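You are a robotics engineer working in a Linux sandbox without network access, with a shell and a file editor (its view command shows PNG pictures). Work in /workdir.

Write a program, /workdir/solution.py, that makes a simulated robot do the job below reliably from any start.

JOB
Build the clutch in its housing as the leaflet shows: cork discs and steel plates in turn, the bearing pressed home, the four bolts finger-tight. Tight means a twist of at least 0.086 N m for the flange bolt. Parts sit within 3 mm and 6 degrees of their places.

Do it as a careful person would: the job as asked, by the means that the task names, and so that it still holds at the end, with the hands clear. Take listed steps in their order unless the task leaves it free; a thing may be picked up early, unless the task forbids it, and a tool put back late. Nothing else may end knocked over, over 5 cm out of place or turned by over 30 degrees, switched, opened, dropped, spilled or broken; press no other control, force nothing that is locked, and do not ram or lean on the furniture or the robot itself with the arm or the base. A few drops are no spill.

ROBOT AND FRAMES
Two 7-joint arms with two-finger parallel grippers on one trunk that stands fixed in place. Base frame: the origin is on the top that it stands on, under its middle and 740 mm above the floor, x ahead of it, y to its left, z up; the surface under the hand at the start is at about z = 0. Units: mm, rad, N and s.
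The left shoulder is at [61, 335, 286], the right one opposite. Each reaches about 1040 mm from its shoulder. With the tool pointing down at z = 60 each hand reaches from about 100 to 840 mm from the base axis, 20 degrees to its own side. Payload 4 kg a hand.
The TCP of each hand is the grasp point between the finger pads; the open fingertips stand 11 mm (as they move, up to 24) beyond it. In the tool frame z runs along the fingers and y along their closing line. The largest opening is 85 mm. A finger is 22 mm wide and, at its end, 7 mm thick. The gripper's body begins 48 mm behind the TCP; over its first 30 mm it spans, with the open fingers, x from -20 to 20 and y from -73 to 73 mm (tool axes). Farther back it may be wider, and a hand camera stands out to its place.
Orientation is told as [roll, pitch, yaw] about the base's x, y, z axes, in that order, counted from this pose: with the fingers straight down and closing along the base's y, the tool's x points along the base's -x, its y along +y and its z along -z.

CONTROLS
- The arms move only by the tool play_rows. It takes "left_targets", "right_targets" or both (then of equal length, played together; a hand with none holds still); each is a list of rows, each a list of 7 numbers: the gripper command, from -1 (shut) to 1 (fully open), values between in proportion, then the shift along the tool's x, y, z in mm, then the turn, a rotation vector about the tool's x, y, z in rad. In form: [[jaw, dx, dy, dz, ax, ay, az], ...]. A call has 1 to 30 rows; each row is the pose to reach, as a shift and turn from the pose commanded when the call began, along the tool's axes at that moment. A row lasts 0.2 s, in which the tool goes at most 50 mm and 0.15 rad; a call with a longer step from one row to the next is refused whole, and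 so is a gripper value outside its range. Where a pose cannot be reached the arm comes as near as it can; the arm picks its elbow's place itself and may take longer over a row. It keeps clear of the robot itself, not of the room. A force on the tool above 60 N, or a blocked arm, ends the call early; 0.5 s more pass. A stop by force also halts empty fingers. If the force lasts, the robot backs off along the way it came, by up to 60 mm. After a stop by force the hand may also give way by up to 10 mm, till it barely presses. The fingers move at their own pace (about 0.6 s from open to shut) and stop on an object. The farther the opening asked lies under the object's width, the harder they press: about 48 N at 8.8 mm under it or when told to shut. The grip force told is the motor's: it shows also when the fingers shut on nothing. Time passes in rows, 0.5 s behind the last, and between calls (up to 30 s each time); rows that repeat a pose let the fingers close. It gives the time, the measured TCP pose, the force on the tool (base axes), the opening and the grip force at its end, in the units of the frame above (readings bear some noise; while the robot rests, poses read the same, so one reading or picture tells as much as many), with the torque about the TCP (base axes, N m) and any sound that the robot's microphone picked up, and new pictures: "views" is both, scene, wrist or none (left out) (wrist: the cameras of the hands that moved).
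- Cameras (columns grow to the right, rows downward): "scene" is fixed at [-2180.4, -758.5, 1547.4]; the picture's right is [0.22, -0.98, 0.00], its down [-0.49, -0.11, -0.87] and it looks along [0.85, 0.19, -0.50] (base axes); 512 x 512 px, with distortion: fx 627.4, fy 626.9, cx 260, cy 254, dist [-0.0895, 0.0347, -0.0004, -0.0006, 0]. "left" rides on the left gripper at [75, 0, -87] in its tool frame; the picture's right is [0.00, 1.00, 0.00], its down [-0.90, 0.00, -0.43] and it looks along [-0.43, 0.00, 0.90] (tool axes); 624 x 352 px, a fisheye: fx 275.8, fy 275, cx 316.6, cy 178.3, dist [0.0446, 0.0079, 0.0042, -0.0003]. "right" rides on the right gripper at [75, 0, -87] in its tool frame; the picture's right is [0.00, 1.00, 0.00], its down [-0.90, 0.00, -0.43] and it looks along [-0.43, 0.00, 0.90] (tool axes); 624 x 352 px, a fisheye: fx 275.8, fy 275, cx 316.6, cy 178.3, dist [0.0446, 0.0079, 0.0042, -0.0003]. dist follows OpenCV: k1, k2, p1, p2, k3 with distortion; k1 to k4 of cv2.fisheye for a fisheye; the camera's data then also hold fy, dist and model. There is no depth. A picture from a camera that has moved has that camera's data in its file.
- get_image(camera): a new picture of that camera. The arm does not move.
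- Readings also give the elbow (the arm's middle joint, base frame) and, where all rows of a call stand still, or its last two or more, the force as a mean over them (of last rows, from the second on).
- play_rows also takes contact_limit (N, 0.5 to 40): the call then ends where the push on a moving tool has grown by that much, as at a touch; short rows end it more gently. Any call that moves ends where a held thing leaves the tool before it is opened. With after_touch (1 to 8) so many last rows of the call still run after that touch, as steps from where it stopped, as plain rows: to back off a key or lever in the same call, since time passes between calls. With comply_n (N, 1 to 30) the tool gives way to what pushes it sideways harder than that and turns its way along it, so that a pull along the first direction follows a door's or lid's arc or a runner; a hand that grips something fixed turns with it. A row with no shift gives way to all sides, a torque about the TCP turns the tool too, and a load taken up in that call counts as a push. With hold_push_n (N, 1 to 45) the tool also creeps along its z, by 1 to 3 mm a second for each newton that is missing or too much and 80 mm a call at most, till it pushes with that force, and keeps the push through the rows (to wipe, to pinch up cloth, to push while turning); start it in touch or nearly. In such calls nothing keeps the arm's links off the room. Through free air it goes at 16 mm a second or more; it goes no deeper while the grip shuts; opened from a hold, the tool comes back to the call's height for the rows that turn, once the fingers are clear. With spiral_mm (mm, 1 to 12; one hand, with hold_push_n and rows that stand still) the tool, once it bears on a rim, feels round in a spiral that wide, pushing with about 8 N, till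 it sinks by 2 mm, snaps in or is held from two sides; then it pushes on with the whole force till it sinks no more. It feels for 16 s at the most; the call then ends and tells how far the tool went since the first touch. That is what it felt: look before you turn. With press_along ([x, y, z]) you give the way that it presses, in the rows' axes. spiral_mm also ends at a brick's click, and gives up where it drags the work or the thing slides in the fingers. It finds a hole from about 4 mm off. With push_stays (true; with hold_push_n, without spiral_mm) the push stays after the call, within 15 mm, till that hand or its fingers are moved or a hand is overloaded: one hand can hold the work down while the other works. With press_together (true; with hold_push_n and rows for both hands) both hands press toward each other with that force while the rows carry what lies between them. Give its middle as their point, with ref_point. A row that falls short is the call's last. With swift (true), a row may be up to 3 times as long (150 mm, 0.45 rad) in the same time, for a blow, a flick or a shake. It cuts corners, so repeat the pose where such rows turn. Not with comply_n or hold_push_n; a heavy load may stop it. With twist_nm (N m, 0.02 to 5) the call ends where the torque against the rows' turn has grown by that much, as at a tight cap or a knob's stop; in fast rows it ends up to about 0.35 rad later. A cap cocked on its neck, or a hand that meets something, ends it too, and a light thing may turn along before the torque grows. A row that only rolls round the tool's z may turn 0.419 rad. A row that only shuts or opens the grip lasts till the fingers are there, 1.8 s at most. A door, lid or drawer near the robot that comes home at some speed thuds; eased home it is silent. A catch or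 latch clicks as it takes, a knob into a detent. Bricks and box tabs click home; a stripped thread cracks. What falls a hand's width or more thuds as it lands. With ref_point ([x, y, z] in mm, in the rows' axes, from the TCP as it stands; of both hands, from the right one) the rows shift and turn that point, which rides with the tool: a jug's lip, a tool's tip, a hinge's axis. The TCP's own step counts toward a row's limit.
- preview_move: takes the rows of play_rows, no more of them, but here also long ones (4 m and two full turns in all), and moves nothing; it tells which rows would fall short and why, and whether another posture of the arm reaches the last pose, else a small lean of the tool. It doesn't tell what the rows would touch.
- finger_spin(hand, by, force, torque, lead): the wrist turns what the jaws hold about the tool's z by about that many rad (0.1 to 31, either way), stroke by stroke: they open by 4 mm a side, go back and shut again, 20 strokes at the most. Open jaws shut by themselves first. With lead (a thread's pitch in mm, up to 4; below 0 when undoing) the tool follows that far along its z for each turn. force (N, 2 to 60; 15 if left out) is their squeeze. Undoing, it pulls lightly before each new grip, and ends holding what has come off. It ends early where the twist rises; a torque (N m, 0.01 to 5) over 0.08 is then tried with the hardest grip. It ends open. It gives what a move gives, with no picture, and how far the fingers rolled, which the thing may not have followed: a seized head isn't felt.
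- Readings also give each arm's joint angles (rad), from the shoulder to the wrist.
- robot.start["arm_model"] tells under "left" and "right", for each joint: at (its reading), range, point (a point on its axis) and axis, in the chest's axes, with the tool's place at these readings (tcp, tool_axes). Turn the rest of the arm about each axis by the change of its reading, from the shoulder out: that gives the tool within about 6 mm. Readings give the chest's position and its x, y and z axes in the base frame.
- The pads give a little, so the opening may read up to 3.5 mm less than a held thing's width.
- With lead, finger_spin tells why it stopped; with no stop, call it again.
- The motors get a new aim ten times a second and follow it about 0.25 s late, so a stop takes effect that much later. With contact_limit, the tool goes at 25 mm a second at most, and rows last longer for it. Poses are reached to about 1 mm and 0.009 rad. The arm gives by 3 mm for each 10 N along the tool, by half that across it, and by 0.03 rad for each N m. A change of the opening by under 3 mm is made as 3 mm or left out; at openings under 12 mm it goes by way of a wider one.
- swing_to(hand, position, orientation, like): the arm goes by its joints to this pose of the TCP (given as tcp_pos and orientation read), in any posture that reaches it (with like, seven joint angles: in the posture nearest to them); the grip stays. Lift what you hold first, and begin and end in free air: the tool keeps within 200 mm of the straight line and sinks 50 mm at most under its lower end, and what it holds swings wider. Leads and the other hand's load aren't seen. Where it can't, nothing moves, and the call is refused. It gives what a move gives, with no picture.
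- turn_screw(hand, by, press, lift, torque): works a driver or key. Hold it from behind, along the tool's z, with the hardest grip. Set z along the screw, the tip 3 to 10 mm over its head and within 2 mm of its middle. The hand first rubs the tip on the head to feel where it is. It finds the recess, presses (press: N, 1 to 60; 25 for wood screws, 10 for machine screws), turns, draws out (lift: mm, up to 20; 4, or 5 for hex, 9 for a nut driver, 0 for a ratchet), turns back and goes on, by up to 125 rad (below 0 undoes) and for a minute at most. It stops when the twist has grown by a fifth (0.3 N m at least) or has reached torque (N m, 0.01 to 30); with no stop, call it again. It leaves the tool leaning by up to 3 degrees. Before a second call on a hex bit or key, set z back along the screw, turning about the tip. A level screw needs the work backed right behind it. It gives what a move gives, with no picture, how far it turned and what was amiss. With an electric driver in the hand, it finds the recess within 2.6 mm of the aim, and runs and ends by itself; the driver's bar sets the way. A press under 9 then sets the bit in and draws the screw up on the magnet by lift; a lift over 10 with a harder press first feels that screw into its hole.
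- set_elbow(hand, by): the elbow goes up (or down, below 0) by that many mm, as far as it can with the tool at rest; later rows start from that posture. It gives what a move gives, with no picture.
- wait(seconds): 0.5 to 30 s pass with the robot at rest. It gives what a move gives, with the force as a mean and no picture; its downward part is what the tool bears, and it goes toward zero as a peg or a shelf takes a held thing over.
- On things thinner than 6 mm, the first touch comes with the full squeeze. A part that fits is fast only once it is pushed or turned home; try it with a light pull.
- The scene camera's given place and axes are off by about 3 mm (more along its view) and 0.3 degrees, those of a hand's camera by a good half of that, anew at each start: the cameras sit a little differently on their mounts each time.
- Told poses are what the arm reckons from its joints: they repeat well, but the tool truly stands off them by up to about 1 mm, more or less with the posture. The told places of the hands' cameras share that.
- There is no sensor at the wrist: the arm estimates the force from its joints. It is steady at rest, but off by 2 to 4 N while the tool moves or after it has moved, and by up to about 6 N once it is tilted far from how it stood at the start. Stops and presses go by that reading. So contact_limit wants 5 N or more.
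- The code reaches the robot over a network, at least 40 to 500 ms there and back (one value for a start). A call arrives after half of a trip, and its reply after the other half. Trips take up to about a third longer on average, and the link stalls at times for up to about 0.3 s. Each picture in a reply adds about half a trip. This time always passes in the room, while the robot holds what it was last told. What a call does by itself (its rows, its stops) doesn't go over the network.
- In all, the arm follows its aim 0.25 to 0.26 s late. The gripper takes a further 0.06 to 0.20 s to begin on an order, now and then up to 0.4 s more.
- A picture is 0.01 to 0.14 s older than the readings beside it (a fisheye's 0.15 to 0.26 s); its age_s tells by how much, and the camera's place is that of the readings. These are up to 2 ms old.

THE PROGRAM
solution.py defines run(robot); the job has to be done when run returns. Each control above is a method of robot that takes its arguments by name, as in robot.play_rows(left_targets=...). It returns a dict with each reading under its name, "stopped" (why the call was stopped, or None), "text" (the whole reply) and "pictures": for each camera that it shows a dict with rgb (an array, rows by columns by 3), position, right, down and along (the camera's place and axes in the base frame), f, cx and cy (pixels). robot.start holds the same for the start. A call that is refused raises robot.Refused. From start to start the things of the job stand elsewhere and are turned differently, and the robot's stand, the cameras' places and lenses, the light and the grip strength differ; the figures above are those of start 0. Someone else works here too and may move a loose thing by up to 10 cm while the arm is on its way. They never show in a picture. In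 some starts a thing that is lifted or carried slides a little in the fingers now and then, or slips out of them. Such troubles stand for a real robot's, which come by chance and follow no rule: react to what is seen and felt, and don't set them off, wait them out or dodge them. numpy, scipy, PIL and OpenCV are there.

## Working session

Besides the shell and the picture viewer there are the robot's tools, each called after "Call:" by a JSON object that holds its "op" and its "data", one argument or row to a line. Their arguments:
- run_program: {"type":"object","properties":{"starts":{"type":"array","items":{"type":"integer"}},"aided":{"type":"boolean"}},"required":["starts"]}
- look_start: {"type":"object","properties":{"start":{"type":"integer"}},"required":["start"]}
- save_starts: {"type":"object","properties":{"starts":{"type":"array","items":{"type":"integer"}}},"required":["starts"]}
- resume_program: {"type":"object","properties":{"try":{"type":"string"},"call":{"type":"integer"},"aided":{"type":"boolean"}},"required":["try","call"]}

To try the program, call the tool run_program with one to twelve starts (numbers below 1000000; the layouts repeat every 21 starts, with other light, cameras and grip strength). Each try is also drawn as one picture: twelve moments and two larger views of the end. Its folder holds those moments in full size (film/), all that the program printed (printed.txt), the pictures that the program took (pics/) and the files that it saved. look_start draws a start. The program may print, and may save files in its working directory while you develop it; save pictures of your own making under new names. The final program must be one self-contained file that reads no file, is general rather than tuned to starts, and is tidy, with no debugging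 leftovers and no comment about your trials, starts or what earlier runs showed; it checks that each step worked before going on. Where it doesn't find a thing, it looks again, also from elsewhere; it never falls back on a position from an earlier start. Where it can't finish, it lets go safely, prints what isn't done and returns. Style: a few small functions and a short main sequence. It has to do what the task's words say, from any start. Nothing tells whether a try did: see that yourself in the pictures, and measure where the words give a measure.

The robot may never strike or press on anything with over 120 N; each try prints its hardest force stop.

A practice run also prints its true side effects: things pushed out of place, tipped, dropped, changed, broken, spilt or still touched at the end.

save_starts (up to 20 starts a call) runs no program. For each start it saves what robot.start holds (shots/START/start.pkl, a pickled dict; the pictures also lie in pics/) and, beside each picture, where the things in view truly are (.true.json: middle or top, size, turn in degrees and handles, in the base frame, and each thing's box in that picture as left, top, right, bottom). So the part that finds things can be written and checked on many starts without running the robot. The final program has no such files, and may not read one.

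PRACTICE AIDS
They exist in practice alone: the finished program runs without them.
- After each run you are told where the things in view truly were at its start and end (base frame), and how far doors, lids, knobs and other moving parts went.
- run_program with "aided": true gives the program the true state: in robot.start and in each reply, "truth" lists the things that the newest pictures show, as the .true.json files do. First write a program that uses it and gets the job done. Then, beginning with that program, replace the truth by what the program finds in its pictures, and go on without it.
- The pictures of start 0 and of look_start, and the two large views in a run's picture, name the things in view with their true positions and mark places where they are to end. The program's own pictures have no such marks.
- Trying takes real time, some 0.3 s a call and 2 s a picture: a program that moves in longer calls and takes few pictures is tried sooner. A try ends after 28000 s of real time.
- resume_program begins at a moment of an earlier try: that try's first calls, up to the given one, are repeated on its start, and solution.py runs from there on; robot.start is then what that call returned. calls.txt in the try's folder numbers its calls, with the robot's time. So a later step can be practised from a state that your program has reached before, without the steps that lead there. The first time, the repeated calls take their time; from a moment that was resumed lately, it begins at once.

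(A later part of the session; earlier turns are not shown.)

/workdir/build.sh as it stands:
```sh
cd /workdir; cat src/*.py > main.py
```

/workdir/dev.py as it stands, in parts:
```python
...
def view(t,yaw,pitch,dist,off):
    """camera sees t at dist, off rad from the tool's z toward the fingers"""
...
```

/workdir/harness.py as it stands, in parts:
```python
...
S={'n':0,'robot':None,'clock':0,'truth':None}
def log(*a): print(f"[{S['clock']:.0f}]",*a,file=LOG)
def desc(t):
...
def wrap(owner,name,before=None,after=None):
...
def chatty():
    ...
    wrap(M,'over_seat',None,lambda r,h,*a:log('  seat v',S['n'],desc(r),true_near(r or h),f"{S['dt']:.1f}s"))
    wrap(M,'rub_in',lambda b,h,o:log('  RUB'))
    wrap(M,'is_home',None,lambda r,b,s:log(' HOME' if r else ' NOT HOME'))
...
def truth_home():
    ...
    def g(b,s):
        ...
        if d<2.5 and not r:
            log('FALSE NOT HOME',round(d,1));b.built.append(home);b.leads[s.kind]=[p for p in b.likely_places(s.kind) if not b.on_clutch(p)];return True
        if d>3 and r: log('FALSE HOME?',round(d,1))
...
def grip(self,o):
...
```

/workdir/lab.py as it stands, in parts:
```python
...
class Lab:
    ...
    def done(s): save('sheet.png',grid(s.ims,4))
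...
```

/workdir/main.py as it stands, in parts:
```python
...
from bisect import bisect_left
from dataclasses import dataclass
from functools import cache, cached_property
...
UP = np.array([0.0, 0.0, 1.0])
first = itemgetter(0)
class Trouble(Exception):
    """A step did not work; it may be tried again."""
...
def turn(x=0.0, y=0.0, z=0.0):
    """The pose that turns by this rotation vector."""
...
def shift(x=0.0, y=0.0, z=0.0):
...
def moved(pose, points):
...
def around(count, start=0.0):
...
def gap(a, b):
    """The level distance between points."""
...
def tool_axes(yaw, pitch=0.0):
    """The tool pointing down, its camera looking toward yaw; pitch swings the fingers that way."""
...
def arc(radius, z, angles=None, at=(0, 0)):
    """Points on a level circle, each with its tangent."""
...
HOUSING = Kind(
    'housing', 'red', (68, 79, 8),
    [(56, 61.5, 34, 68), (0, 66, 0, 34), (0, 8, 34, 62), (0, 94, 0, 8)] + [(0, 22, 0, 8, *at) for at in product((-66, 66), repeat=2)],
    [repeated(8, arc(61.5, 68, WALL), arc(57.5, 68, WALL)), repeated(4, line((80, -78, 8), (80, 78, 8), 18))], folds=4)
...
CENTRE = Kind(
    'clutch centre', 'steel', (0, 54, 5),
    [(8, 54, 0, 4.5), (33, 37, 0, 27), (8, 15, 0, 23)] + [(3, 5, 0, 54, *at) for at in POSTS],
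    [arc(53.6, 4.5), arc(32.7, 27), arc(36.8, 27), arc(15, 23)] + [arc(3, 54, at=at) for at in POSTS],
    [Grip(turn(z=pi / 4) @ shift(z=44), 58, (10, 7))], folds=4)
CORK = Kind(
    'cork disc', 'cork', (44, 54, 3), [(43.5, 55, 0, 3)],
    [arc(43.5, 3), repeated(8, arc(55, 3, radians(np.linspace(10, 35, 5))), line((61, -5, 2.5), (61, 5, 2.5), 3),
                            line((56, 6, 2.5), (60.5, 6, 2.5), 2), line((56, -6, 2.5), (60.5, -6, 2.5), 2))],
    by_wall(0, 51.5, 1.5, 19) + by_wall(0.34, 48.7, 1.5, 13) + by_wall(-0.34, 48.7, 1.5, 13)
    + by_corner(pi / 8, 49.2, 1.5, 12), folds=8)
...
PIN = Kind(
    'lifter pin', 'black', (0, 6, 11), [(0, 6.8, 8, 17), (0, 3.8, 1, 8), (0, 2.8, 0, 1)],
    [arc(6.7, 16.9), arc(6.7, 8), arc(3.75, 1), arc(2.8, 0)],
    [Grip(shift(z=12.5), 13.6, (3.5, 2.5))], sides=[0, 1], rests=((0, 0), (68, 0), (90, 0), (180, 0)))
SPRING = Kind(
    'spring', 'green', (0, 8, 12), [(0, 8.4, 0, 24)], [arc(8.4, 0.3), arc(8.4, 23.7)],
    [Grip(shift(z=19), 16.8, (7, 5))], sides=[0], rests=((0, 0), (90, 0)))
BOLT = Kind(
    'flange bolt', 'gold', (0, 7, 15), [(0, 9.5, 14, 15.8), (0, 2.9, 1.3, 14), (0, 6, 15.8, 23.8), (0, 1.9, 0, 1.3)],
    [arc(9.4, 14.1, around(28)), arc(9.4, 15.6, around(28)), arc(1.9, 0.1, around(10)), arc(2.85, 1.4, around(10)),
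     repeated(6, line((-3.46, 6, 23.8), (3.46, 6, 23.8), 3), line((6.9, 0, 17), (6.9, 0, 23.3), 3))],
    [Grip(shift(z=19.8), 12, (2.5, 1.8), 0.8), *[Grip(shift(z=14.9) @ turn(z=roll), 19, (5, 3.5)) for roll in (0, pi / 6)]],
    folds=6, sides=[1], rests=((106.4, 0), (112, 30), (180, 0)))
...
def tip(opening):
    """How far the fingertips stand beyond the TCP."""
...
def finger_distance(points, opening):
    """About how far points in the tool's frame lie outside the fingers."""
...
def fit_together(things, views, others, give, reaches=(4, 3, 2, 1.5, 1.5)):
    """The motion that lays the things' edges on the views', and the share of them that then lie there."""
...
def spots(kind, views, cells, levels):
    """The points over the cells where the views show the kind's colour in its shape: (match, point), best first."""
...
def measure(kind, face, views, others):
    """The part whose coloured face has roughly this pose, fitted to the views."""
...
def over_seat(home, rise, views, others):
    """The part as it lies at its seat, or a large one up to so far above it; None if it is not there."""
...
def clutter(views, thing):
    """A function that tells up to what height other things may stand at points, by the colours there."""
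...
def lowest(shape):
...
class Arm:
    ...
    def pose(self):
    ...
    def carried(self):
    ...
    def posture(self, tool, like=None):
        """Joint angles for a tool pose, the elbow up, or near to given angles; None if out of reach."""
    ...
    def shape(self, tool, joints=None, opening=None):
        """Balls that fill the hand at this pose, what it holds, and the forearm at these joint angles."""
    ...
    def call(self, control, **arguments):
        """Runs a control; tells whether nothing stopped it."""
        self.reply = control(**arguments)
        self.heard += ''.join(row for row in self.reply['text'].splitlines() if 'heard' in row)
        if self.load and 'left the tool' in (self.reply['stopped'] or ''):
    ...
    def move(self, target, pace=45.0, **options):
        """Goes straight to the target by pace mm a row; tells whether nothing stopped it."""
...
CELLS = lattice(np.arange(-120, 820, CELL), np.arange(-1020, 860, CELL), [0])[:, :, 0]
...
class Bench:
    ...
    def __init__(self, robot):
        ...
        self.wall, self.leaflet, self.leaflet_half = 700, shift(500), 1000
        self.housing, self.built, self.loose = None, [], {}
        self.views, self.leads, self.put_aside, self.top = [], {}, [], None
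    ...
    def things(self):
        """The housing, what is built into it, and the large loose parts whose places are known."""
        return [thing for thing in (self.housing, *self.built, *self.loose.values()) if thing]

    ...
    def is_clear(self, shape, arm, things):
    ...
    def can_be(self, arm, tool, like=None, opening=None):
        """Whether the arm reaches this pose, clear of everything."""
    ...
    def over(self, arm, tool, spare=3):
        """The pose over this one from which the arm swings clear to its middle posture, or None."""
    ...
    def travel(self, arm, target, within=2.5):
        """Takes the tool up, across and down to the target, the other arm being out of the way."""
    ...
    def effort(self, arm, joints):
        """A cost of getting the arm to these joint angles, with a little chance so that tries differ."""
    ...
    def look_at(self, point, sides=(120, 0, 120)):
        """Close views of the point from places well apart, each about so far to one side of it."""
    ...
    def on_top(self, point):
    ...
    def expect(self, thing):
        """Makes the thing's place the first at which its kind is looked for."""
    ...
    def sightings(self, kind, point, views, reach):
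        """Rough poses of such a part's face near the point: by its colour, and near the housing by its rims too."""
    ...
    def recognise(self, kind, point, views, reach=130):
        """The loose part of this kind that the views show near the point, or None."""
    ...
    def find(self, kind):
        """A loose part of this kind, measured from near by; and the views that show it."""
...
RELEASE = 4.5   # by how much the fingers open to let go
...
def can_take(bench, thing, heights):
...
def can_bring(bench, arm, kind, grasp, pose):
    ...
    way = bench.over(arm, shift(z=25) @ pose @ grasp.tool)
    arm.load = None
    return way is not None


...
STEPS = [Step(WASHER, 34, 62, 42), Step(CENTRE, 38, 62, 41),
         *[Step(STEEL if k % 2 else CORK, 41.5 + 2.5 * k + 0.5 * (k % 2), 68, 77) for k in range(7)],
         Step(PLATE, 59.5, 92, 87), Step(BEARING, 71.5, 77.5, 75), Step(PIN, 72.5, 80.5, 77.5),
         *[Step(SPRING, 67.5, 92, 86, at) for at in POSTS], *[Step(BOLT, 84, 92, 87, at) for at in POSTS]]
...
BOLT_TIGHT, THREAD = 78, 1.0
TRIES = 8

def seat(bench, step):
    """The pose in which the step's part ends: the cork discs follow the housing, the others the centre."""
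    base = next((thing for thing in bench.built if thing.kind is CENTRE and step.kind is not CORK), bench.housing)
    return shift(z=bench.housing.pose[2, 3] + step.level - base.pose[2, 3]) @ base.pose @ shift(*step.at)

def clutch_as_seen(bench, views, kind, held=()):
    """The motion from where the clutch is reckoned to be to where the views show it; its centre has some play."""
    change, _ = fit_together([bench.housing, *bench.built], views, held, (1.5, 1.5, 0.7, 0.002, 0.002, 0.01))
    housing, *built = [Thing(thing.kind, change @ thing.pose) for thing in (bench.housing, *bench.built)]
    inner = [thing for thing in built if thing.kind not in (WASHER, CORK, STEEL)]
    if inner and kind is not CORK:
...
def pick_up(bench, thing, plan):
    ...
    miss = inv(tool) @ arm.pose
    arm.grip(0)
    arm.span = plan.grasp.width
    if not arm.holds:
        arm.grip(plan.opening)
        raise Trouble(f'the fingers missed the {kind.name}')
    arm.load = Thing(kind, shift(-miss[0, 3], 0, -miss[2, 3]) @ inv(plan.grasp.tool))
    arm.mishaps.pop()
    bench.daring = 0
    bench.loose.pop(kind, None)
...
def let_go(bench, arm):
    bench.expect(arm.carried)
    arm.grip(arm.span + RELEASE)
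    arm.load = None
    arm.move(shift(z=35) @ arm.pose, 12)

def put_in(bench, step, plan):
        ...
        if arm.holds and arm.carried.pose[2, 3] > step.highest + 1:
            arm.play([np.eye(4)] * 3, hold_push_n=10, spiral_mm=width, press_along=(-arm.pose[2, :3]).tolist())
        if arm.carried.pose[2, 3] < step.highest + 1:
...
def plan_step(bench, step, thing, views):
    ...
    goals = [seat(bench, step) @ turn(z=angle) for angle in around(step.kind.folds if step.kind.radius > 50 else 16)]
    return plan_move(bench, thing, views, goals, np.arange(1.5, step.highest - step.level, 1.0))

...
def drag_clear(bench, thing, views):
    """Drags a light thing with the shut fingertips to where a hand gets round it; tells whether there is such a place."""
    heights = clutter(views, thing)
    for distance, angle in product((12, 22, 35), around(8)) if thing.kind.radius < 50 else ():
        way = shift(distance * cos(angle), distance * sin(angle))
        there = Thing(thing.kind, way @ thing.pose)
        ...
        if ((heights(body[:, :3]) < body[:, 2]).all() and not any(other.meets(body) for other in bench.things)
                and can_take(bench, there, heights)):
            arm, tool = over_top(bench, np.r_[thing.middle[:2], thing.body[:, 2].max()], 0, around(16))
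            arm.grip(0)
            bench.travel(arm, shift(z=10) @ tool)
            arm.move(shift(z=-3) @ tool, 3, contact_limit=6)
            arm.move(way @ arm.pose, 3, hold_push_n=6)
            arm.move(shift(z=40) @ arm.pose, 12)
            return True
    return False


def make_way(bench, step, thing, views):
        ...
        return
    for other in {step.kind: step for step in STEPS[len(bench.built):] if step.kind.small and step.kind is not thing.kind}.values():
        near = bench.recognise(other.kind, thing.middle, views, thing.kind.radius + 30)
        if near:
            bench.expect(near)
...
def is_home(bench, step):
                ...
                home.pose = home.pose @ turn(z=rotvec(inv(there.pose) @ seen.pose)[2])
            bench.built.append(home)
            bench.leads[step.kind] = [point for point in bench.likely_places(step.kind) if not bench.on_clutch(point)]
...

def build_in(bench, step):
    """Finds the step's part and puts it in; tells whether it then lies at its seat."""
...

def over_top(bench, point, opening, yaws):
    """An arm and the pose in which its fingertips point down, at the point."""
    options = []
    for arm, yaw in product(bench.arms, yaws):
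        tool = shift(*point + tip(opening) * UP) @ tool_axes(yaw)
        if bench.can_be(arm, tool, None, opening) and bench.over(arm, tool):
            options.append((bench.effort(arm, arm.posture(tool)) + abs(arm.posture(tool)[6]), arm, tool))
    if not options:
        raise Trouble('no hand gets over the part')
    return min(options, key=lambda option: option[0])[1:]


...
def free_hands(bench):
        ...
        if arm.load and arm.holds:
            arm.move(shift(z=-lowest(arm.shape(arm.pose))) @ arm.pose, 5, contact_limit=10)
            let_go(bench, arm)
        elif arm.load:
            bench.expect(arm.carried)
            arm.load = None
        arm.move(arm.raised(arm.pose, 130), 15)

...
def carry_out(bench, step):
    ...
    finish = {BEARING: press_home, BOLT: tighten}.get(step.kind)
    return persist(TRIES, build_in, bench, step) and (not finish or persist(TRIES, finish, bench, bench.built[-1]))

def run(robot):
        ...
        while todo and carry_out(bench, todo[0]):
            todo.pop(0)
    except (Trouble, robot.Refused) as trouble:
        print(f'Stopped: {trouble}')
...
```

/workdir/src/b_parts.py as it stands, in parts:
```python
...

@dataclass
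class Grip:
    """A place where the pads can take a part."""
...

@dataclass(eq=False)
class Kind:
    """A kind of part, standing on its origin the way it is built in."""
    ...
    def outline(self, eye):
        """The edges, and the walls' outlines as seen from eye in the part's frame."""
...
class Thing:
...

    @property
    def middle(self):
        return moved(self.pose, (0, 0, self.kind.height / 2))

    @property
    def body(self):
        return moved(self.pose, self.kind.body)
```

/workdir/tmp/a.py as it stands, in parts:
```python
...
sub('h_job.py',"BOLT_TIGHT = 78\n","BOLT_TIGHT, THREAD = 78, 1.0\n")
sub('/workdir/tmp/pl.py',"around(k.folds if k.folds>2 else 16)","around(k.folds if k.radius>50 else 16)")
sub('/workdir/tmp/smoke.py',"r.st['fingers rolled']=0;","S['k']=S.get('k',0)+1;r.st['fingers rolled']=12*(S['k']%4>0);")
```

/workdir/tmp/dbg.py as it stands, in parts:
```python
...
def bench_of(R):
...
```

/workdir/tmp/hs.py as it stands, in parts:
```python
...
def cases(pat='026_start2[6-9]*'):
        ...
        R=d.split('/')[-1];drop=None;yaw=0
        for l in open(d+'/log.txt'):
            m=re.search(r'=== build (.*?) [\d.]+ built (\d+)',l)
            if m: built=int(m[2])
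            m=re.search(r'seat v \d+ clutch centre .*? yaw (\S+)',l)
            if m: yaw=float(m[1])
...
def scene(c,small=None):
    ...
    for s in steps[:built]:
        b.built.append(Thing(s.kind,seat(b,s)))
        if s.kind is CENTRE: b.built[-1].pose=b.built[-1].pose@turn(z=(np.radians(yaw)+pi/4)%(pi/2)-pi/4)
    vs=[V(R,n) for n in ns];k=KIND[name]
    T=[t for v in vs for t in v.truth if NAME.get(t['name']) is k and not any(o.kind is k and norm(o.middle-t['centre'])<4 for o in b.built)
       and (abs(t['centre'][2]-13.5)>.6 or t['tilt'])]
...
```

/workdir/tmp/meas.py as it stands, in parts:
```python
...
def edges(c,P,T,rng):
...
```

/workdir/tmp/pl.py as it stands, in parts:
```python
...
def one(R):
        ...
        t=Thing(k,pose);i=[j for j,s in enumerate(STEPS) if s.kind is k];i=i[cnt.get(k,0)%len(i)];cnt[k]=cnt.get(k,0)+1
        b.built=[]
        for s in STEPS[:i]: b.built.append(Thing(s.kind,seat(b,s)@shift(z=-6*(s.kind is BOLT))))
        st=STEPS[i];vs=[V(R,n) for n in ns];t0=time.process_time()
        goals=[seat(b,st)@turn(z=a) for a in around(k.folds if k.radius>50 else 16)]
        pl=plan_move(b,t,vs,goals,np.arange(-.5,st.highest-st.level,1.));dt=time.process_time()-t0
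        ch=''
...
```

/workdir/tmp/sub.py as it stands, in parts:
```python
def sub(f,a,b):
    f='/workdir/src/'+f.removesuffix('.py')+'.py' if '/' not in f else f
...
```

```bash
cd /workdir/tmp; python3 - <<'E'
from sub import sub
sub('f_bench',"self.housing, self.built, self.loose = None, [], {}","self.housing, self.built, self.loose = None, {}, {}")
sub('f_bench',"(self.housing, *self.built, *self.loose.values())","(self.housing, *self.built.values(), *self.loose.values())")
sub('h_job',"@dataclass\nclass Step:","@dataclass(eq=False)\nclass Step:")
sub('h_job',"""    base = next((thing for thing in bench.built if thing.kind is CENTRE and step.kind is not CORK), bench.housing)
""","""    base = next((thing for thing in bench.built.values() if thing.kind is CENTRE and step.kind is not CORK), bench.housing)
""")
sub('h_job',"""    change, _ = fit_together([bench.housing, *bench.built], views, held, (1.5, 1.5, 0.7, 0.002, 0.002, 0.01))
    housing, *built = [Thing(thing.kind, change @ thing.pose) for thing in (bench.housing, *bench.built)]
""","""    clutch = [bench.housing, *bench.built.values()]
    change, _ = fit_together(clutch, views, held, (1.5, 1.5, 0.7, 0.002, 0.002, 0.01))
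    housing, *built = [Thing(thing.kind, change @ thing.pose) for thing in clutch]
""")
sub('h_job',"bench.built.append(home)","bench.built[step] = home")
sub('h_job',"""    for other in {step.kind: step for step in STEPS[len(bench.built):] if step.kind.small and step.kind is not thing.kind}.values():
        near = bench.recognise(other.kind, thing.middle, views, thing.kind.radius + 30)
        if near:""","""    for kind, other in {other.kind: other for other in STEPS if other not in bench.built}.items():
        near = kind.small and kind is not thing.kind and bench.recognise(kind, thing.middle, views, thing.kind.radius + 30)
        if near:""")
sub('h_job',"finish, bench, bench.built[-1]))","finish, bench, bench.built[step]))")
sub('h_job',"""def build_in(bench, step):""","""def thrown_out(bench):
    \"\"\"The steps whose parts lay loose on the clutch and are no longer at their seats, the latest first.\"\"\"
    bolted = [step.at for step in bench.built if step.kind is BOLT]
    missing = [step for step in bench.built if step.kind in (PIN, SPRING) and step.at not in bolted]
    for _ in range(3):
        if missing:
            views = bench.look_at(moved(bench.housing.pose, (0, 0, 90)), (60, 60))
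            change = clutch_as_seen(bench, views, PIN)
            missing = [step for step in missing if not over_seat(
                Thing(step.kind, change @ bench.built[step].pose), 0, views, set(bench.things) - {bench.built[step]})]
    for step in missing:
        bench.expect(bench.built.pop(step))
    return missing[::-1]


def build_in(bench, step):""")
sub('h_job',"            todo.pop(0)\n","            todo[:1] = thrown_out(bench)\n")
# dragging with a leaning tool
sub('h_job',"""            arm, tool = over_top(bench, np.r_[thing.middle[:2], thing.body[:, 2].max()], 0, around(16))
            arm.grip(0)
            bench.travel(arm, shift(z=10) @ tool)
            arm.move(shift(z=-3) @ tool, 3, contact_limit=6)
            arm.move(way @ arm.pose, 3, hold_push_n=6)
            arm.move(shift(z=40) @ arm.pose, 12)
            return True
    return False
""","""            arm.grip(0)
            bench.travel(arm, shift(z=10) @ tool)
            arm.move(shift(z=-3) @ tool, 3, contact_limit=6)
            arm.move(way @ arm.pose, 3, hold_push_n=6, press_along=arm.downward)
            arm.move(shift(z=40) @ arm.pose, 12)
            return True
    return False
""")
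sub('h_job',"""    heights = clutter(views, thing)
    for distance, angle in product((12, 22, 35), around(8)) if thing.kind.radius < 50 else ():
""","""    heights, top = clutter(views, thing), thing.body[thing.body[:, 2] > thing.body[:, 2].max() - 0.4].mean(0)
    arm, tool = over_top(bench, top, 0, around(16), (0, -0.35, 0.35, -0.7, 0.7))
    for distance, angle in product((14, 25, 40), around(8)) if arm and thing.kind.radius < 50 else ():
""")
sub('h_job',"""                and can_take(bench, there, heights)):""","""                and bench.can_be(arm, way @ tool, None, 0) and can_take(bench, there, heights)):""")
sub('h_job',"press_along=(-arm.pose[2, :3]).tolist()","press_along=arm.downward")
sub('e_arm',"""    @property
    def resting(self):""","""    @property
    def downward(self):
        return (-self.pose[2, :3]).tolist()

    @property
    def resting(self):""")
sub('h_job','''def over_top(bench, point, opening, yaws):
    """An arm and the pose in which its fingertips point down, at the point."""
    options = []
    for arm, yaw in product(bench.arms, yaws):
        tool = shift(*point + tip(opening) * UP) @ tool_axes(yaw)
        if bench.can_be(arm, tool, None, opening) and bench.over(arm, tool):
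            options.append((bench.effort(arm, arm.posture(tool)) + abs(arm.posture(tool)[6]), arm, tool))
    if not options:
        raise Trouble('no hand gets over the part')
    return min(options, key=lambda option: option[0])[1:]
''','''def over_top(bench, point, opening, yaws, pitches=(0,)):
    """An arm and the pose in which its fingertips, or their lower edge if it has to lean, bear down on the point."""
    for pitch in pitches:
        options = []
        for arm, yaw in product(bench.arms, yaws):
            tool = shift(*point) @ tool_axes(yaw, pitch) @ shift(-9 * np.sign(pitch), 0, -tip(opening))
            if bench.can_be(arm, tool, None, opening) and bench.over(arm, tool):
                options.append((bench.effort(arm, arm.posture(tool)) + abs(arm.posture(tool)[6]), arm, tool))
        if options:
            return min(options, key=first)[1:]
    return None, None
''')
sub('h_job',"""opening, yaws)
    arm.grip(opening)
""","""opening, yaws)
    if not arm:
        raise Trouble(f'no hand gets over the {thing.kind.name}')
    arm.grip(opening)
""")
sub('h_job',"TRIES = 8","TRIES = 10")
sub('/workdir/tmp/hs.py',"b.built.append(Thing(s.kind,seat(b,s)))","b.built[s]=Thing(s.kind,seat(b,s))")
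sub('/workdir/tmp/hs.py',"b.built[-1].pose=b.built[-1].pose@","b.built[s].pose=b.built[s].pose@")
sub('/workdir/tmp/hs.py',"for o in b.built)","for o in b.built.values())")
sub('/workdir/tmp/pl.py',"b.built=[]","b.built={}")
sub('/workdir/tmp/pl.py',"b.built.append(Thing(s.kind,seat(b,s)@shift(z=-6*(s.kind is BOLT))))","b.built[s]=Thing(s.kind,seat(b,s)@shift(z=-6*(s.kind is BOLT)))")
sub('/workdir/tmp/pl.py',"np.arange(-.5,","np.arange(1.5,")
sub('/workdir/harness.py',"b.built.append(home)","b.built[s]=home")
sub('/workdir/harness.py',"    wrap(M,'rub_in'","    wrap(M,'drag_clear',None,lambda r,b,t,v:log(' DRAG',r,desc(t)));wrap(M,'thrown_out',None,lambda r,b:r and log('THROWN',[(s.kind.name,s.at) for s in r]))\n    wrap(M,'rub_in'")
E
cd ..; sh build.sh; cd tmp; python3 -c "
from v import *
for p in (.35,-.35):
    T=tool_axes(0,p)@shift(-9*np.sign(p),0,-tip(0));print(moved(T,[(11,0,tip(0)),(-11,0,tip(0))]))
"
cat > t10.py <<'E'
from dbg import *
from multiprocessing import Pool
def one(d):
    R=d.split('/')[-1];out=[];yaw=0;b=None
    for l in open(d+'/log.txt'):
        m=re.search(r'=== build (.*?) [\d.]+ built (\d+)',l)
        if m: n=int(m[2])
        m=re.search(r'seat v \d+ clutch centre .*? yaw (\S+)',l)
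        if m: yaw=float(m[1])
        m=re.search(r'seat v (\d+) (spring \[|flange|lifter)',l)
        if m:
            b=b or bench_of(R);b.built={}
            for s in STEPS[:n+1]:
                b.built[s]=Thing(s.kind,seat(b,s)@shift(z=-6*(s.kind is BOLT and s is not STEPS[n])))
                if s.kind is CENTRE: b.built[s].pose=b.built[s].pose@turn(z=(np.radians(yaw)+pi/4)%(pi/2)-pi/4)
            vs=[V(R,int(m[1])-k) for k in (0,1)];b.look_at=lambda *a:vs;b.expect=lambda t:0
            N=sum(s.kind in(PIN,SPRING) for s in b.built)-sum(s.kind is BOLT for s in b.built)
            out.append((R,int(m[1]),n,N,[(s.kind.name,STEPS.index(s)) for s in thrown_out(b)]))
    return out
res=sum(Pool(2).map(one,sorted(glob.glob('/workdir/runs/025*')+glob.glob('/workdir/runs/030*'))),[])
print(len(res),sum(r[3] for r in res))
for r in res:
    if r[4]: print(r)
E
timeout 580 python3 t10.py
```

```text
[[-1.88  0.   -0.69]
 [18.79  0.    6.86]]
[[-18.79   0.     6.86]
 [  1.88   0.    -0.69]]
168 495
('025_start212', 189, 12, 2, [('spring', 12)])
('025_start212', 191, 12, 2, [('spring', 12)])
('025_start214', 166, 12, 2, [('spring', 12)])
('025_start214', 174, 13, 3, [('spring', 13), ('spring', 12)])
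('025_start214', 176, 13, 3, [('spring', 13), ('spring', 12)])
('025_start214', 184, 13, 3, [('spring', 13), ('spring', 12)])
('025_start214', 192, 14, 4, [('spring', 12)])
('025_start214', 208, 16, 4, [('spring', 14)])
('025_start214', 218, 17, 3, [('spring', 15), ('spring', 14)])
('025_start214', 227, 18, 2, [('spring', 15)])
('025_start218', 176, 12, 2, [('spring', 12)])
('025_start218', 184, 13, 3, [('spring', 13), ('spring', 12)])
('025_start218', 192, 14, 4, [('spring', 12)])
('025_start218', 212, 16, 4, [('spring', 14)])
('025_start218', 221, 17, 3, [('spring', 15), ('spring', 14)])
('025_start218', 231, 18, 2, [('spring', 15)])
('030_start307', 146, 12, 2, [('spring', 12)])
('030_start307', 154, 13, 3, [('spring', 13), ('spring', 12)])
('030_start307', 162, 14, 4, [('spring', 12)])
('030_start307', 185, 16, 4, [('spring', 14)])
('030_start308', 150, 12, 2, [('spring', 12)])
('030_start308', 158, 13, 3, [('spring', 13), ('spring', 12)])
('030_start308', 166, 14, 4, [('spring', 12)])
('030_start308', 182, 16, 4, [('spring', 14)])
('030_start308', 191, 17, 3, [('spring', 15), ('spring', 14)])
('030_start308', 200, 18, 2, [('spring', 15)])
('030_start312', 162, 12, 2, [('spring', 12)])
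('030_start312', 170, 13, 3, [('spring', 13), ('spring', 12)])
('030_start312', 178, 14, 4, [('spring', 12)])
('030_start312', 194, 16, 4, [('spring', 14)])
('030_start312', 232, 17, 3, [('spring', 15), ('spring', 14)])
('030_start312', 250, 18, 2, [('spring', 15)])
('030_start313', 182, 13, 3, [('spring', 12), ('lifter pin', 11)])
('030_start313', 190, 14, 4, [('spring', 12), ('lifter pin', 11)])
('030_start313', 198, 15, 5, [('spring', 12), ('lifter pin', 11)])
('030_start313', 206, 16, 4, [('lifter pin', 11)])
('030_start313', 215, 17, 3, [('lifter pin', 11)])
('030_start313', 228, 18, 2, [('lifter pin', 11)])
('030_start313', 237, 19, 1, [('lifter pin', 11)])
('030_start314', 155, 12, 2, [('spring', 12)])
('030_start314', 163, 13, 3, [('spring', 13), ('spring', 12)])
('030_start314', 171, 14, 4, [('spring', 12)])
('030_start314', 187, 16, 4, [('spring', 14)])
('030_start314', 196, 17, 3, [('spring', 15), ('spring', 14)])
('030_start314', 206, 18, 2, [('spring', 15)])
```

```bash
cd /workdir/tmp; sed -i 's/turn(z=(np.radians(yaw)+pi\/4)%(pi\/2)-pi\/4)/turn(z=np.radians(yaw))/' t10.py; timeout 580 python3 t10.py
```

```text
168 495
('030_start313', 182, 13, 3, [('spring', 12), ('lifter pin', 11)])
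('030_start313', 190, 14, 4, [('spring', 12), ('lifter pin', 11)])
('030_start313', 198, 15, 5, [('spring', 12), ('lifter pin', 11)])
('030_start313', 206, 16, 4, [('lifter pin', 11)])
('030_start313', 215, 17, 3, [('lifter pin', 11)])
('030_start313', 228, 18, 2, [('lifter pin', 11)])
('030_start313', 237, 19, 1, [('lifter pin', 11)])
```

```bash
cd /workdir/tmp; python3 - <<'E'
from sub import sub
sub('h_job',"""    above = max(step.mouth - end[2, 3], 0)
""","""    above, near_enough = max(step.mouth - end[2, 3], 0), step.highest + 1 - end[2, 3]
""")
sub('h_job',"if arm.holds and arm.carried.pose[2, 3] > step.highest + 1:","if arm.holds and arm.carried.pose[2, 3] > end[2, 3] + near_enough:")
sub('h_job',"if arm.carried.pose[2, 3] < step.highest + 1:","if arm.carried.pose[2, 3] <= end[2, 3] + near_enough:")
E
cd ..; ./lg 030_start312 520 700 '' 45 | cut -c1-165
```

```text
[536] picked v 57 w 16.8
[546] load v 58 w 16.8 [-0.3 -0.1 0.1] [-0.1 0.2 -0.1] steel plate [225.8 -149.6 89.5] lean 0.2 yaw 0.4 s0.82 TRUE [226.0, -149.0, 90.0] yaw -179.0 tilt 0
[546] clutch v 58 [-0.8 -0.5 -1. ] [-0. -0.1 -2.1]
[553] load v 59 w 16.8 [-0. -0. 0.1] [-0.1 -0.1 0.1] steel plate [226.4 -150.7 80.5] lean 0.2 yaw -1.3 s0.84 TRUE [226.0, -150.0, 81.0] yaw 179.0 tilt 0
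[553] clutch v 59 [-0.8 -0.3 -1.1] [-0. -0.1 -2.2]
[560] let go at steel plate [226.3 -150.8 73.6] lean 0.1 yaw -1.3 s0.00 F [-0.5 -2. 2.5]
[573] clutch v 61 [-0.7 -0.3 -0.5] [-0. 0.1 -2.1]
[573] seat v 61 steel plate [225.9 -150.7 58.9] lean 11.2 yaw 88.9 s0.83 TRUE [225.0, -150.0, 59.0] yaw 178.0 tilt 12 0.9s
[573] RUB
[581] clutch v 62 [-1.1 -0.5 0.2] [0. -0. -2.1]
[606] clutch v 64 [-1.2 -0.3 -0.7] [-0. 0. 0.8]
[606] seat v 64 steel plate [226.4 -151.2 58.4] lean 10.0 yaw 91.9 s0.83 TRUE [226.0, -150.0, 59.0] yaw -178.0 tilt 10 0.9s
[606] RUB
[627] clutch v 65 [0.7 -0.9 0.1] [0. 0. 0.9]
[642] ! right stopped in row 3 (right hand): the held thing left the tool [] p [226.9 -148.6 93.7] F [-0.9 0.4 0.2] w 84.4
[657] clutch v 67 [-0.3 -0.3 -0.2] [-0. 0. 0.8]
[657] seat v 67 steel plate [226.2 -150.1 58.2] lean 8.7 yaw 91.5 s0.86 TRUE [226.0, -150.0, 59.0] yaw -179.0 tilt 9 0.7s
[657] RUB
[680] clutch v 68 [-1. -0.6 -0.1] [-0. -0. 0.9]
```

```bash
cd /workdir; ./lg 030_start312 700 730 '' 6 | cut -c1-165;  for d in runs/025* runs/030* runs/022* runs/024*; do grep -B1 -A3 RUB $d/log.txt | grep 'seat v' | sed "s/.*seat v [0-9]* //; s/TRUE.*//; s/\[ *[-0-9.]* *[-0-9.]* */[/; s/yaw.*//" | tr '\n' '>' | sed "s/ plate//g; s/ disc//g; s/  */ /g" | awk -v d=$(basename $d) 'NF{print d, $0}' | cut -c1-260; done; cd tmp; python3 -c "
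from v import *
ims=[show(V('030_start312',n),(226,-150,58),[],110,400) for n in (60,61,63,64,66,67)]
save('a.png',grid(ims,3))"
```

```text
[705] clutch v 70 [-0.8 -0.5 -0.6] [-0. 0. -2.]
[705] seat v 70 steel plate [226.8 -150.8 45.5] lean 0.3 yaw 88.6 s0.72 TRUE [226.0, -150.0, 46.0] yaw 178.0 tilt 0 0.8s
[705] HOME
[705] === build cork 46.5 built 4 cpu 84
[726] recognise cork [348. 16. 7.] [71, 72, 73] cork [346.2 14.4 13.5] lean 0.0 yaw 2.9 s0.78 TRUE [346.0, 15.0, 14.0] yaw -42.0 tilt 0 3.6s
[726] plan left w19 o31 tip8.0 tilt0>tilt0 end[225.8 -149.9 73.2] c1.3 1.3s
...
025_start210 steel [58.7] lean 10.9 >steel [45.1] lean 0.2 >
025_start211 steel [58.6] lean 9.8 >steel [57.9] lean 8.9 >steel [45.5] lean 0.3 >
025_start214 steel [58.2] lean 8.8 >steel [45.3] lean 0.1 >
025_start215 steel [57.4] lean 7.5 >steel [45.3] lean 0.6 >
025_start216 steel [57.3] lean 7.2 >steel [45.4] lean 0.4 >
025_start218 steel [59.5] lean 9.0 >steel [58.3] lean 6.6 >steel [45.5] lean 0.5 >
025_start220 steel [58. ] lean 7.3 >steel [46.1] lean 0.1 >
030_start306 steel [57.2] lean 7.9 >steel [45.1] lean 0.3 >
030_start309 steel [58. ] lean 8.7 >steel [45.6] lean 0.4 >
030_start310 steel [58.6] lean 9.0 >steel [45.4] lean 0.3 >
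030_start312 steel [58.9] lean 11.2 >steel [58.4] lean 10.0 >steel [58.2] lean 8.7 >steel [45.5] lean 0.3 >
030_start313 steel [58.9] lean 11.0 >steel [45.5] lean 0.2 >
030_start314 steel [57.2] lean 6.9 >steel [45.7] lean 0.6 >
022_start53 steel [57.8] lean 7.6 >steel [58.2] lean 8.7 >steel [45.5] lean 0.2 >cork [71.8] lean 4.2 >cork [67.6] lean 8.0 >cork [47.5] lean 0.3 >
022_start58 steel [58.6] lean 10.8 >steel [45.6] lean 0.2 >
024_start178 steel [58.5] lean 9.7 >steel [45.5] lean 0.5 >
```

View /workdir/tmp/a.png

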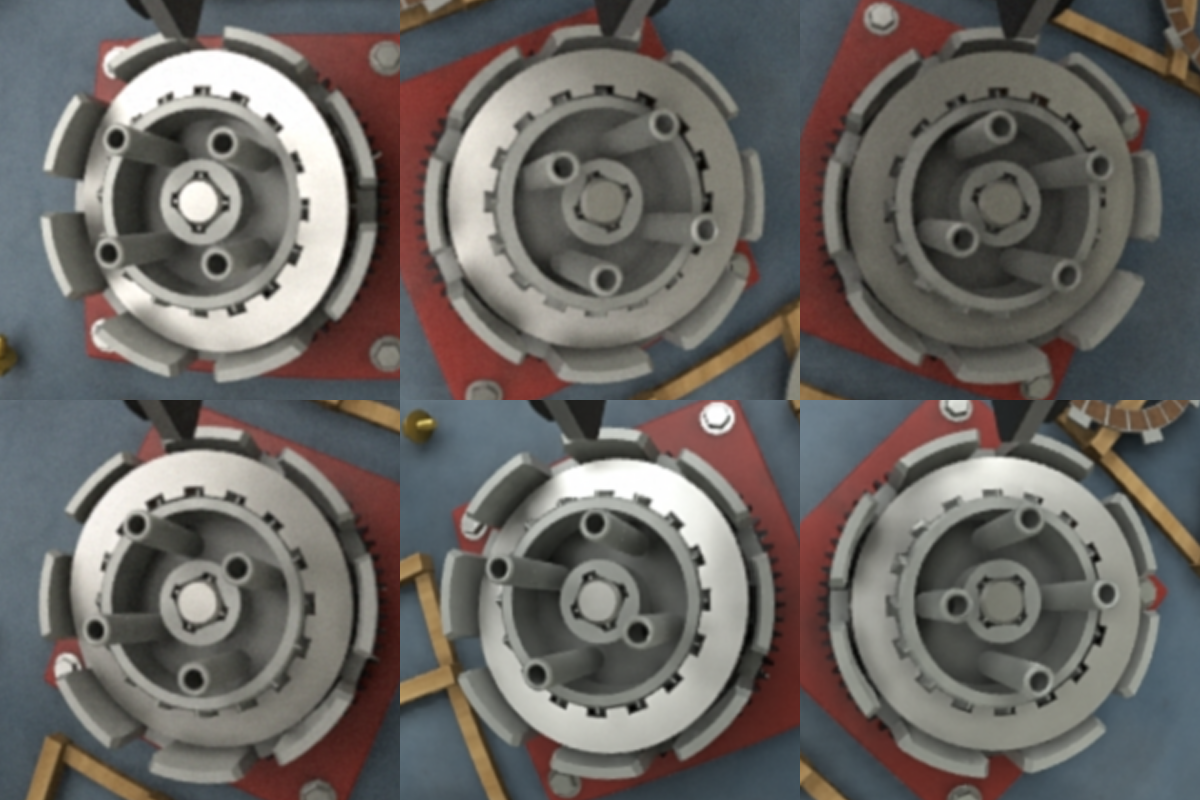

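```bash
cd /workdir/tmp; python3 - <<'E'
from sub import sub
sub('h_job',"""    arm.grip(arm.span + RELEASE)
    arm.load = None
""","""    arm.load = None
    arm.grip(arm.span + RELEASE)
""")
sub('h_job',"""            arm.move(shift(z=-lowest(arm.shape(arm.pose))) @ arm.pose, 5, contact_limit=10)
            let_go(bench, arm)
        elif arm.load:
            bench.expect(arm.carried)
            arm.load = None
""","""            with suppress(Trouble):
                arm.move(shift(z=-lowest(arm.shape(arm.pose))) @ arm.pose, 5, contact_limit=10)
        if arm.load:
            let_go(bench, arm)
""")
sub('a_geometry',"from dataclasses import","from contextlib import suppress\nfrom dataclasses import")
sub('e_arm',"""        self.reply = control(**arguments)
        self.heard +=""","""        self.reply = control(**arguments)
        self.heard +=""")
E
cd ..; sh build.sh; awk 'length>120{print FILENAME":"FNR": "length}' src/*.py; python3 -m pyflakes main.py 2>&1 | head; grep -n "Refused" src/*.py; grep -h "heard" runs/025*/log.txt runs/030*/log.txt | grep -o "heard[^']*" | sort | uniq -c
```

```text
src/b_parts.py:58: 124
src/b_parts.py:110: 134
src/b_parts.py:149: 124
src/c_view.py:13: 122
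src/c_view.py:101: 121
src/c_view.py:122: 122
src/d_find.py:41: 123
src/d_find.py:138: 121
src/f_bench.py:143: 122
src/f_bench.py:167: 122
src/f_bench.py:178: 123
src/g_plan.py:65: 123
src/h_job.py:27: 123
src/h_job.py:157: 122
src/h_job.py:180: 123
src/h_job.py:200: 122
python3.13: No module named pyflakes
src/e_arm.py:165:        except self.robot.Refused as refusal:
src/h_job.py:339:        except (Trouble, bench.arms[0].robot.Refused) as trouble:
src/h_job.py:363:    except (Trouble, robot.Refused) as trouble:
     19 heard: snap
      4 heard: thud
      1 heard: thud, thud
```

```bash
cd /workdir; awk 'length>120{print FILENAME":"FNR": "$0}' src/*.py
```

```text
src/b_parts.py:58:         self.body = np.vstack([arc(r, z, around(int(r * 2) + 6), at)[:, :3] for inner, outer, bottom, top, *at in self.tubes
src/b_parts.py:110:     [(56, 61.5, 34, 68), (0, 66, 0, 34), (0, 8, 34, 62), (0, 94, 0, 8)] + [(0, 22, 0, 8, *at) for at in product((-66, 66), repeat=2)],
src/b_parts.py:149:     [Grip(shift(z=19.8), 12, (2.5, 1.8), 0.8), *[Grip(shift(z=14.9) @ turn(z=roll), 19, (5, 3.5)) for roll in (0, pi / 6)]],
src/c_view.py:13: # How high things of a colour stand; its shades, as logarithms of red / green, blue / green and green against the bench's.
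src/c_view.py:101:         """For eight directions, how much the picture changes at every pixel; or the mask, for a part told by outline."""
src/c_view.py:122:         clear = (np.abs(pixels - self.size / 2) < self.size / 2 - 4).all(-1) & (norm(pixels - self.centre, axis=-1) < 300)
src/d_find.py:41:     """The poses of a large part's face near the point, leaning any way, at which its rims best lie on the views' edges."""
src/d_find.py:138:     """A large held part, fitted to a view in the tool's frame: where it is thought to be, unless it has plainly slid."""
src/f_bench.py:143:                 housing = measure(HOUSING, shift(*point), [view for view in self.views if gap(view.eye, point) < 260], [])
src/f_bench.py:167:                 thing.kind is kind or gap(point, thing.middle) > min(thing.kind.radius, 70) for thing in self.things)][:6]
src/f_bench.py:178:                 if high or all(gap(spot, thing.middle) > 45 for thing in self.things if thing is not self.loose.get(kind)):
src/g_plan.py:65:         if touches <= bench.daring and bench.is_clear(shape, arm, others) and finger_distance(passed, opening).min() > 0.5:
src/h_job.py:27:     base = next((thing for thing in bench.built.values() if thing.kind is CENTRE and step.kind is not CORK), bench.housing)
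src/h_job.py:157:     """Drags a light thing with the shut fingertips to where a hand gets round it; tells whether there is such a place."""
src/h_job.py:180:         near = kind.small and kind is not thing.kind and bench.recognise(kind, thing.middle, views, thing.kind.radius + 30)
src/h_job.py:200:     arm.play([shift(sin(1.25 * k), sin(1.25 * k + 1.6), depth * k / 28) @ turn(z=0.17 * sin(0.8 * k)) for k in range(28)])
```

```bash
cd /workdir/tmp; python3 - <<'E'
from sub import sub
sub('b_parts',"""        self.body = np.vstack([arc(r, z, around(int(r * 2) + 6), at)[:, :3] for inner, outer, bottom, top, *at in self.tubes
""","""        self.body = np.vstack([arc(r, z, around(int(r * 2) + 6), at)[:, :3]
                               for inner, outer, bottom, top, *at in self.tubes
""")
sub('b_parts',"(0, 94, 0, 8)] + [(0, 22","(0, 94, 0, 8)]\n    + [(0, 22")
sub('b_parts',"(2.5, 1.8), 0.8), *[Grip(shift(z=14.9) @ turn(z=roll), 19, (5, 3.5)) for roll in (0, pi / 6)]],","(2.5, 1.8), 0.8)]\n    + [Grip(shift(z=14.9) @ turn(z=roll), 19, (5, 3.5)) for roll in (0, pi / 6)],")
sub('c_view',"# How high things of a colour stand; its shades, as logarithms of red / green, blue / green and green against the bench's.","# For each colour: how high things of that colour stand, and its shades. A shade is the logarithms of\n# red / green, blue / green and green, each taken against the bench's.")
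sub('c_view',"how much the picture changes at every pixel; or the mask, for a part told by outline.","how much the picture changes at every pixel; the mask, for a part told by outline.")
sub('c_view',"""        clear = (np.abs(pixels - self.size / 2) < self.size / 2 - 4).all(-1) & (norm(pixels - self.centre, axis=-1) < 300)
""","""        clear = (abs(pixels - self.size / 2) < self.size / 2 - 4).all(-1) & (norm(pixels - self.centre, axis=-1) < 300)
""")
sub('d_find',"The poses of a large part's face near the point, leaning any way, at which its rims best lie on the views' edges.","Poses of a large part's face near the point, leaning any way, at which its rims lie on the views' edges.")
sub('d_find',"A large held part, fitted to a view in the tool's frame: where it is thought to be, unless it has plainly slid.","A large held part, fitted to a view in the tool's frame: as it was taken, unless it has plainly slid.")
sub('f_bench',"""                housing = measure(HOUSING, shift(*point), [view for view in self.views if gap(view.eye, point) < 260], [])
""","""                views = [view for view in self.views if gap(view.eye, point) < 260]
                housing = measure(HOUSING, shift(*point), views, [])
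""")
sub('f_bench',"""            points = [point for _, point in spots(kind, self.views, CELLS, [kind.face[2] + 4, kind.face[2] + 12])]
            self.leads[kind] = [point for point in points if self.on_top(point) and all(
                thing.kind is kind or gap(point, thing.middle) > min(thing.kind.radius, 70) for thing in self.things)][:6]
""","""            points = [point for _, point in spots(kind, self.views, CELLS, [kind.face[2] + 4, kind.face[2] + 12])]
            others = [thing for thing in self.things if thing.kind is not kind]
            self.leads[kind] = [point for point in points if self.on_top(point) and all(
                gap(point, other.middle) > min(other.kind.radius, 70) for other in others)][:6]
""")
sub('f_bench',"def sightings(self, kind, point, views, reach):","def sightings(self, kind, point, views, reach, others):")
sub('f_bench',"all(gap(spot, thing.middle) > 45 for thing in self.things if thing is not self.loose.get(kind)):","all(gap(spot, other.middle) > 45 for other in others):")
sub('f_bench',"self.sightings(kind, point, views, reach) if","self.sightings(kind, point, views, reach, others) if")
sub('g_plan',"""        if touches <= bench.daring and bench.is_clear(shape, arm, others) and finger_distance(passed, opening).min() > 0.5:
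""","""        if (touches <= bench.daring and bench.is_clear(shape, arm, others)
                and finger_distance(passed, opening).min() > 0.5):
""")
sub('h_job',"""    base = next((thing for thing in bench.built.values() if thing.kind is CENTRE and step.kind is not CORK), bench.housing)
""","""    base = next((thing for thing in bench.built.values() if thing.kind is CENTRE), None)
    base = base if base and step.kind is not CORK else bench.housing
""")
sub('h_job',"Drags a light thing with the shut fingertips to where a hand gets round it; tells whether there is such a place.","Drags a light thing with the shut fingertips to where a hand gets round it; tells whether it could.")
sub('h_job',"""    for kind, other in {other.kind: other for other in STEPS if other not in bench.built}.items():
        near = kind.small and kind is not thing.kind and bench.recognise(kind, thing.middle, views, thing.kind.radius + 30)
""","""    for kind, other in {other.kind: other for other in STEPS if other.kind.small and other not in bench.built}.items():
        near = kind is not thing.kind and bench.recognise(kind, thing.middle, views, thing.kind.radius + 30)
""")
sub('h_job',"""depth * k / 28) @ turn(z=0.17 * sin(0.8 * k)) for k in range(28)])""","""depth * k / 28) @ turn(z=0.17 * sin(0.8 * k))
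              for k in range(28)])""")
E
cd ..; sh build.sh; awk 'length>120{print FILENAME":"FNR": "$0}' src/*.py; cd tmp; cat smoke_extra.py; (timeout 500 python3 smoke.py 2>&1 | tail -5) & (cd /workdir/tmp; timeout 550 python3 t6.py 2>&1 | tail -3); wait
```

```text
The clutch is built.
[[   0.38   -0.92   -0.    278.02]
 [  -0.92   -0.38    0.   -170.08]
 [  -0.      0.     -1.    109.42]]
```

```bash
cd /workdir; cat > solution.py <<'E'
import sys,os;sys.path.insert(0,'/workdir')
from harness import *
N=int(os.getcwd().split('start')[-1])
M.STEPS[:]=M.STEPS[1:2]+M.STEPS[16:]
M.tighten=lambda b,t:True
chatty();S['cap']=2000
if N in (331,332):
    f=M.build_in;done=set();ot=M.over_top
    if N==332: M.over_top=lambda b,p,o,y,ps=(0,):ot(b,p,o,y,ps[::-1])
    def g(b,s):
        if s.kind is M.BOLT and s not in done:
            done.add(s);t,v=b.find(s.kind);M.drag_clear(b,t,v)
        return f(b,s)
    M.build_in=g
@guarded
def run(robot): M.run(robot)
E
```

```text
(no output)
```

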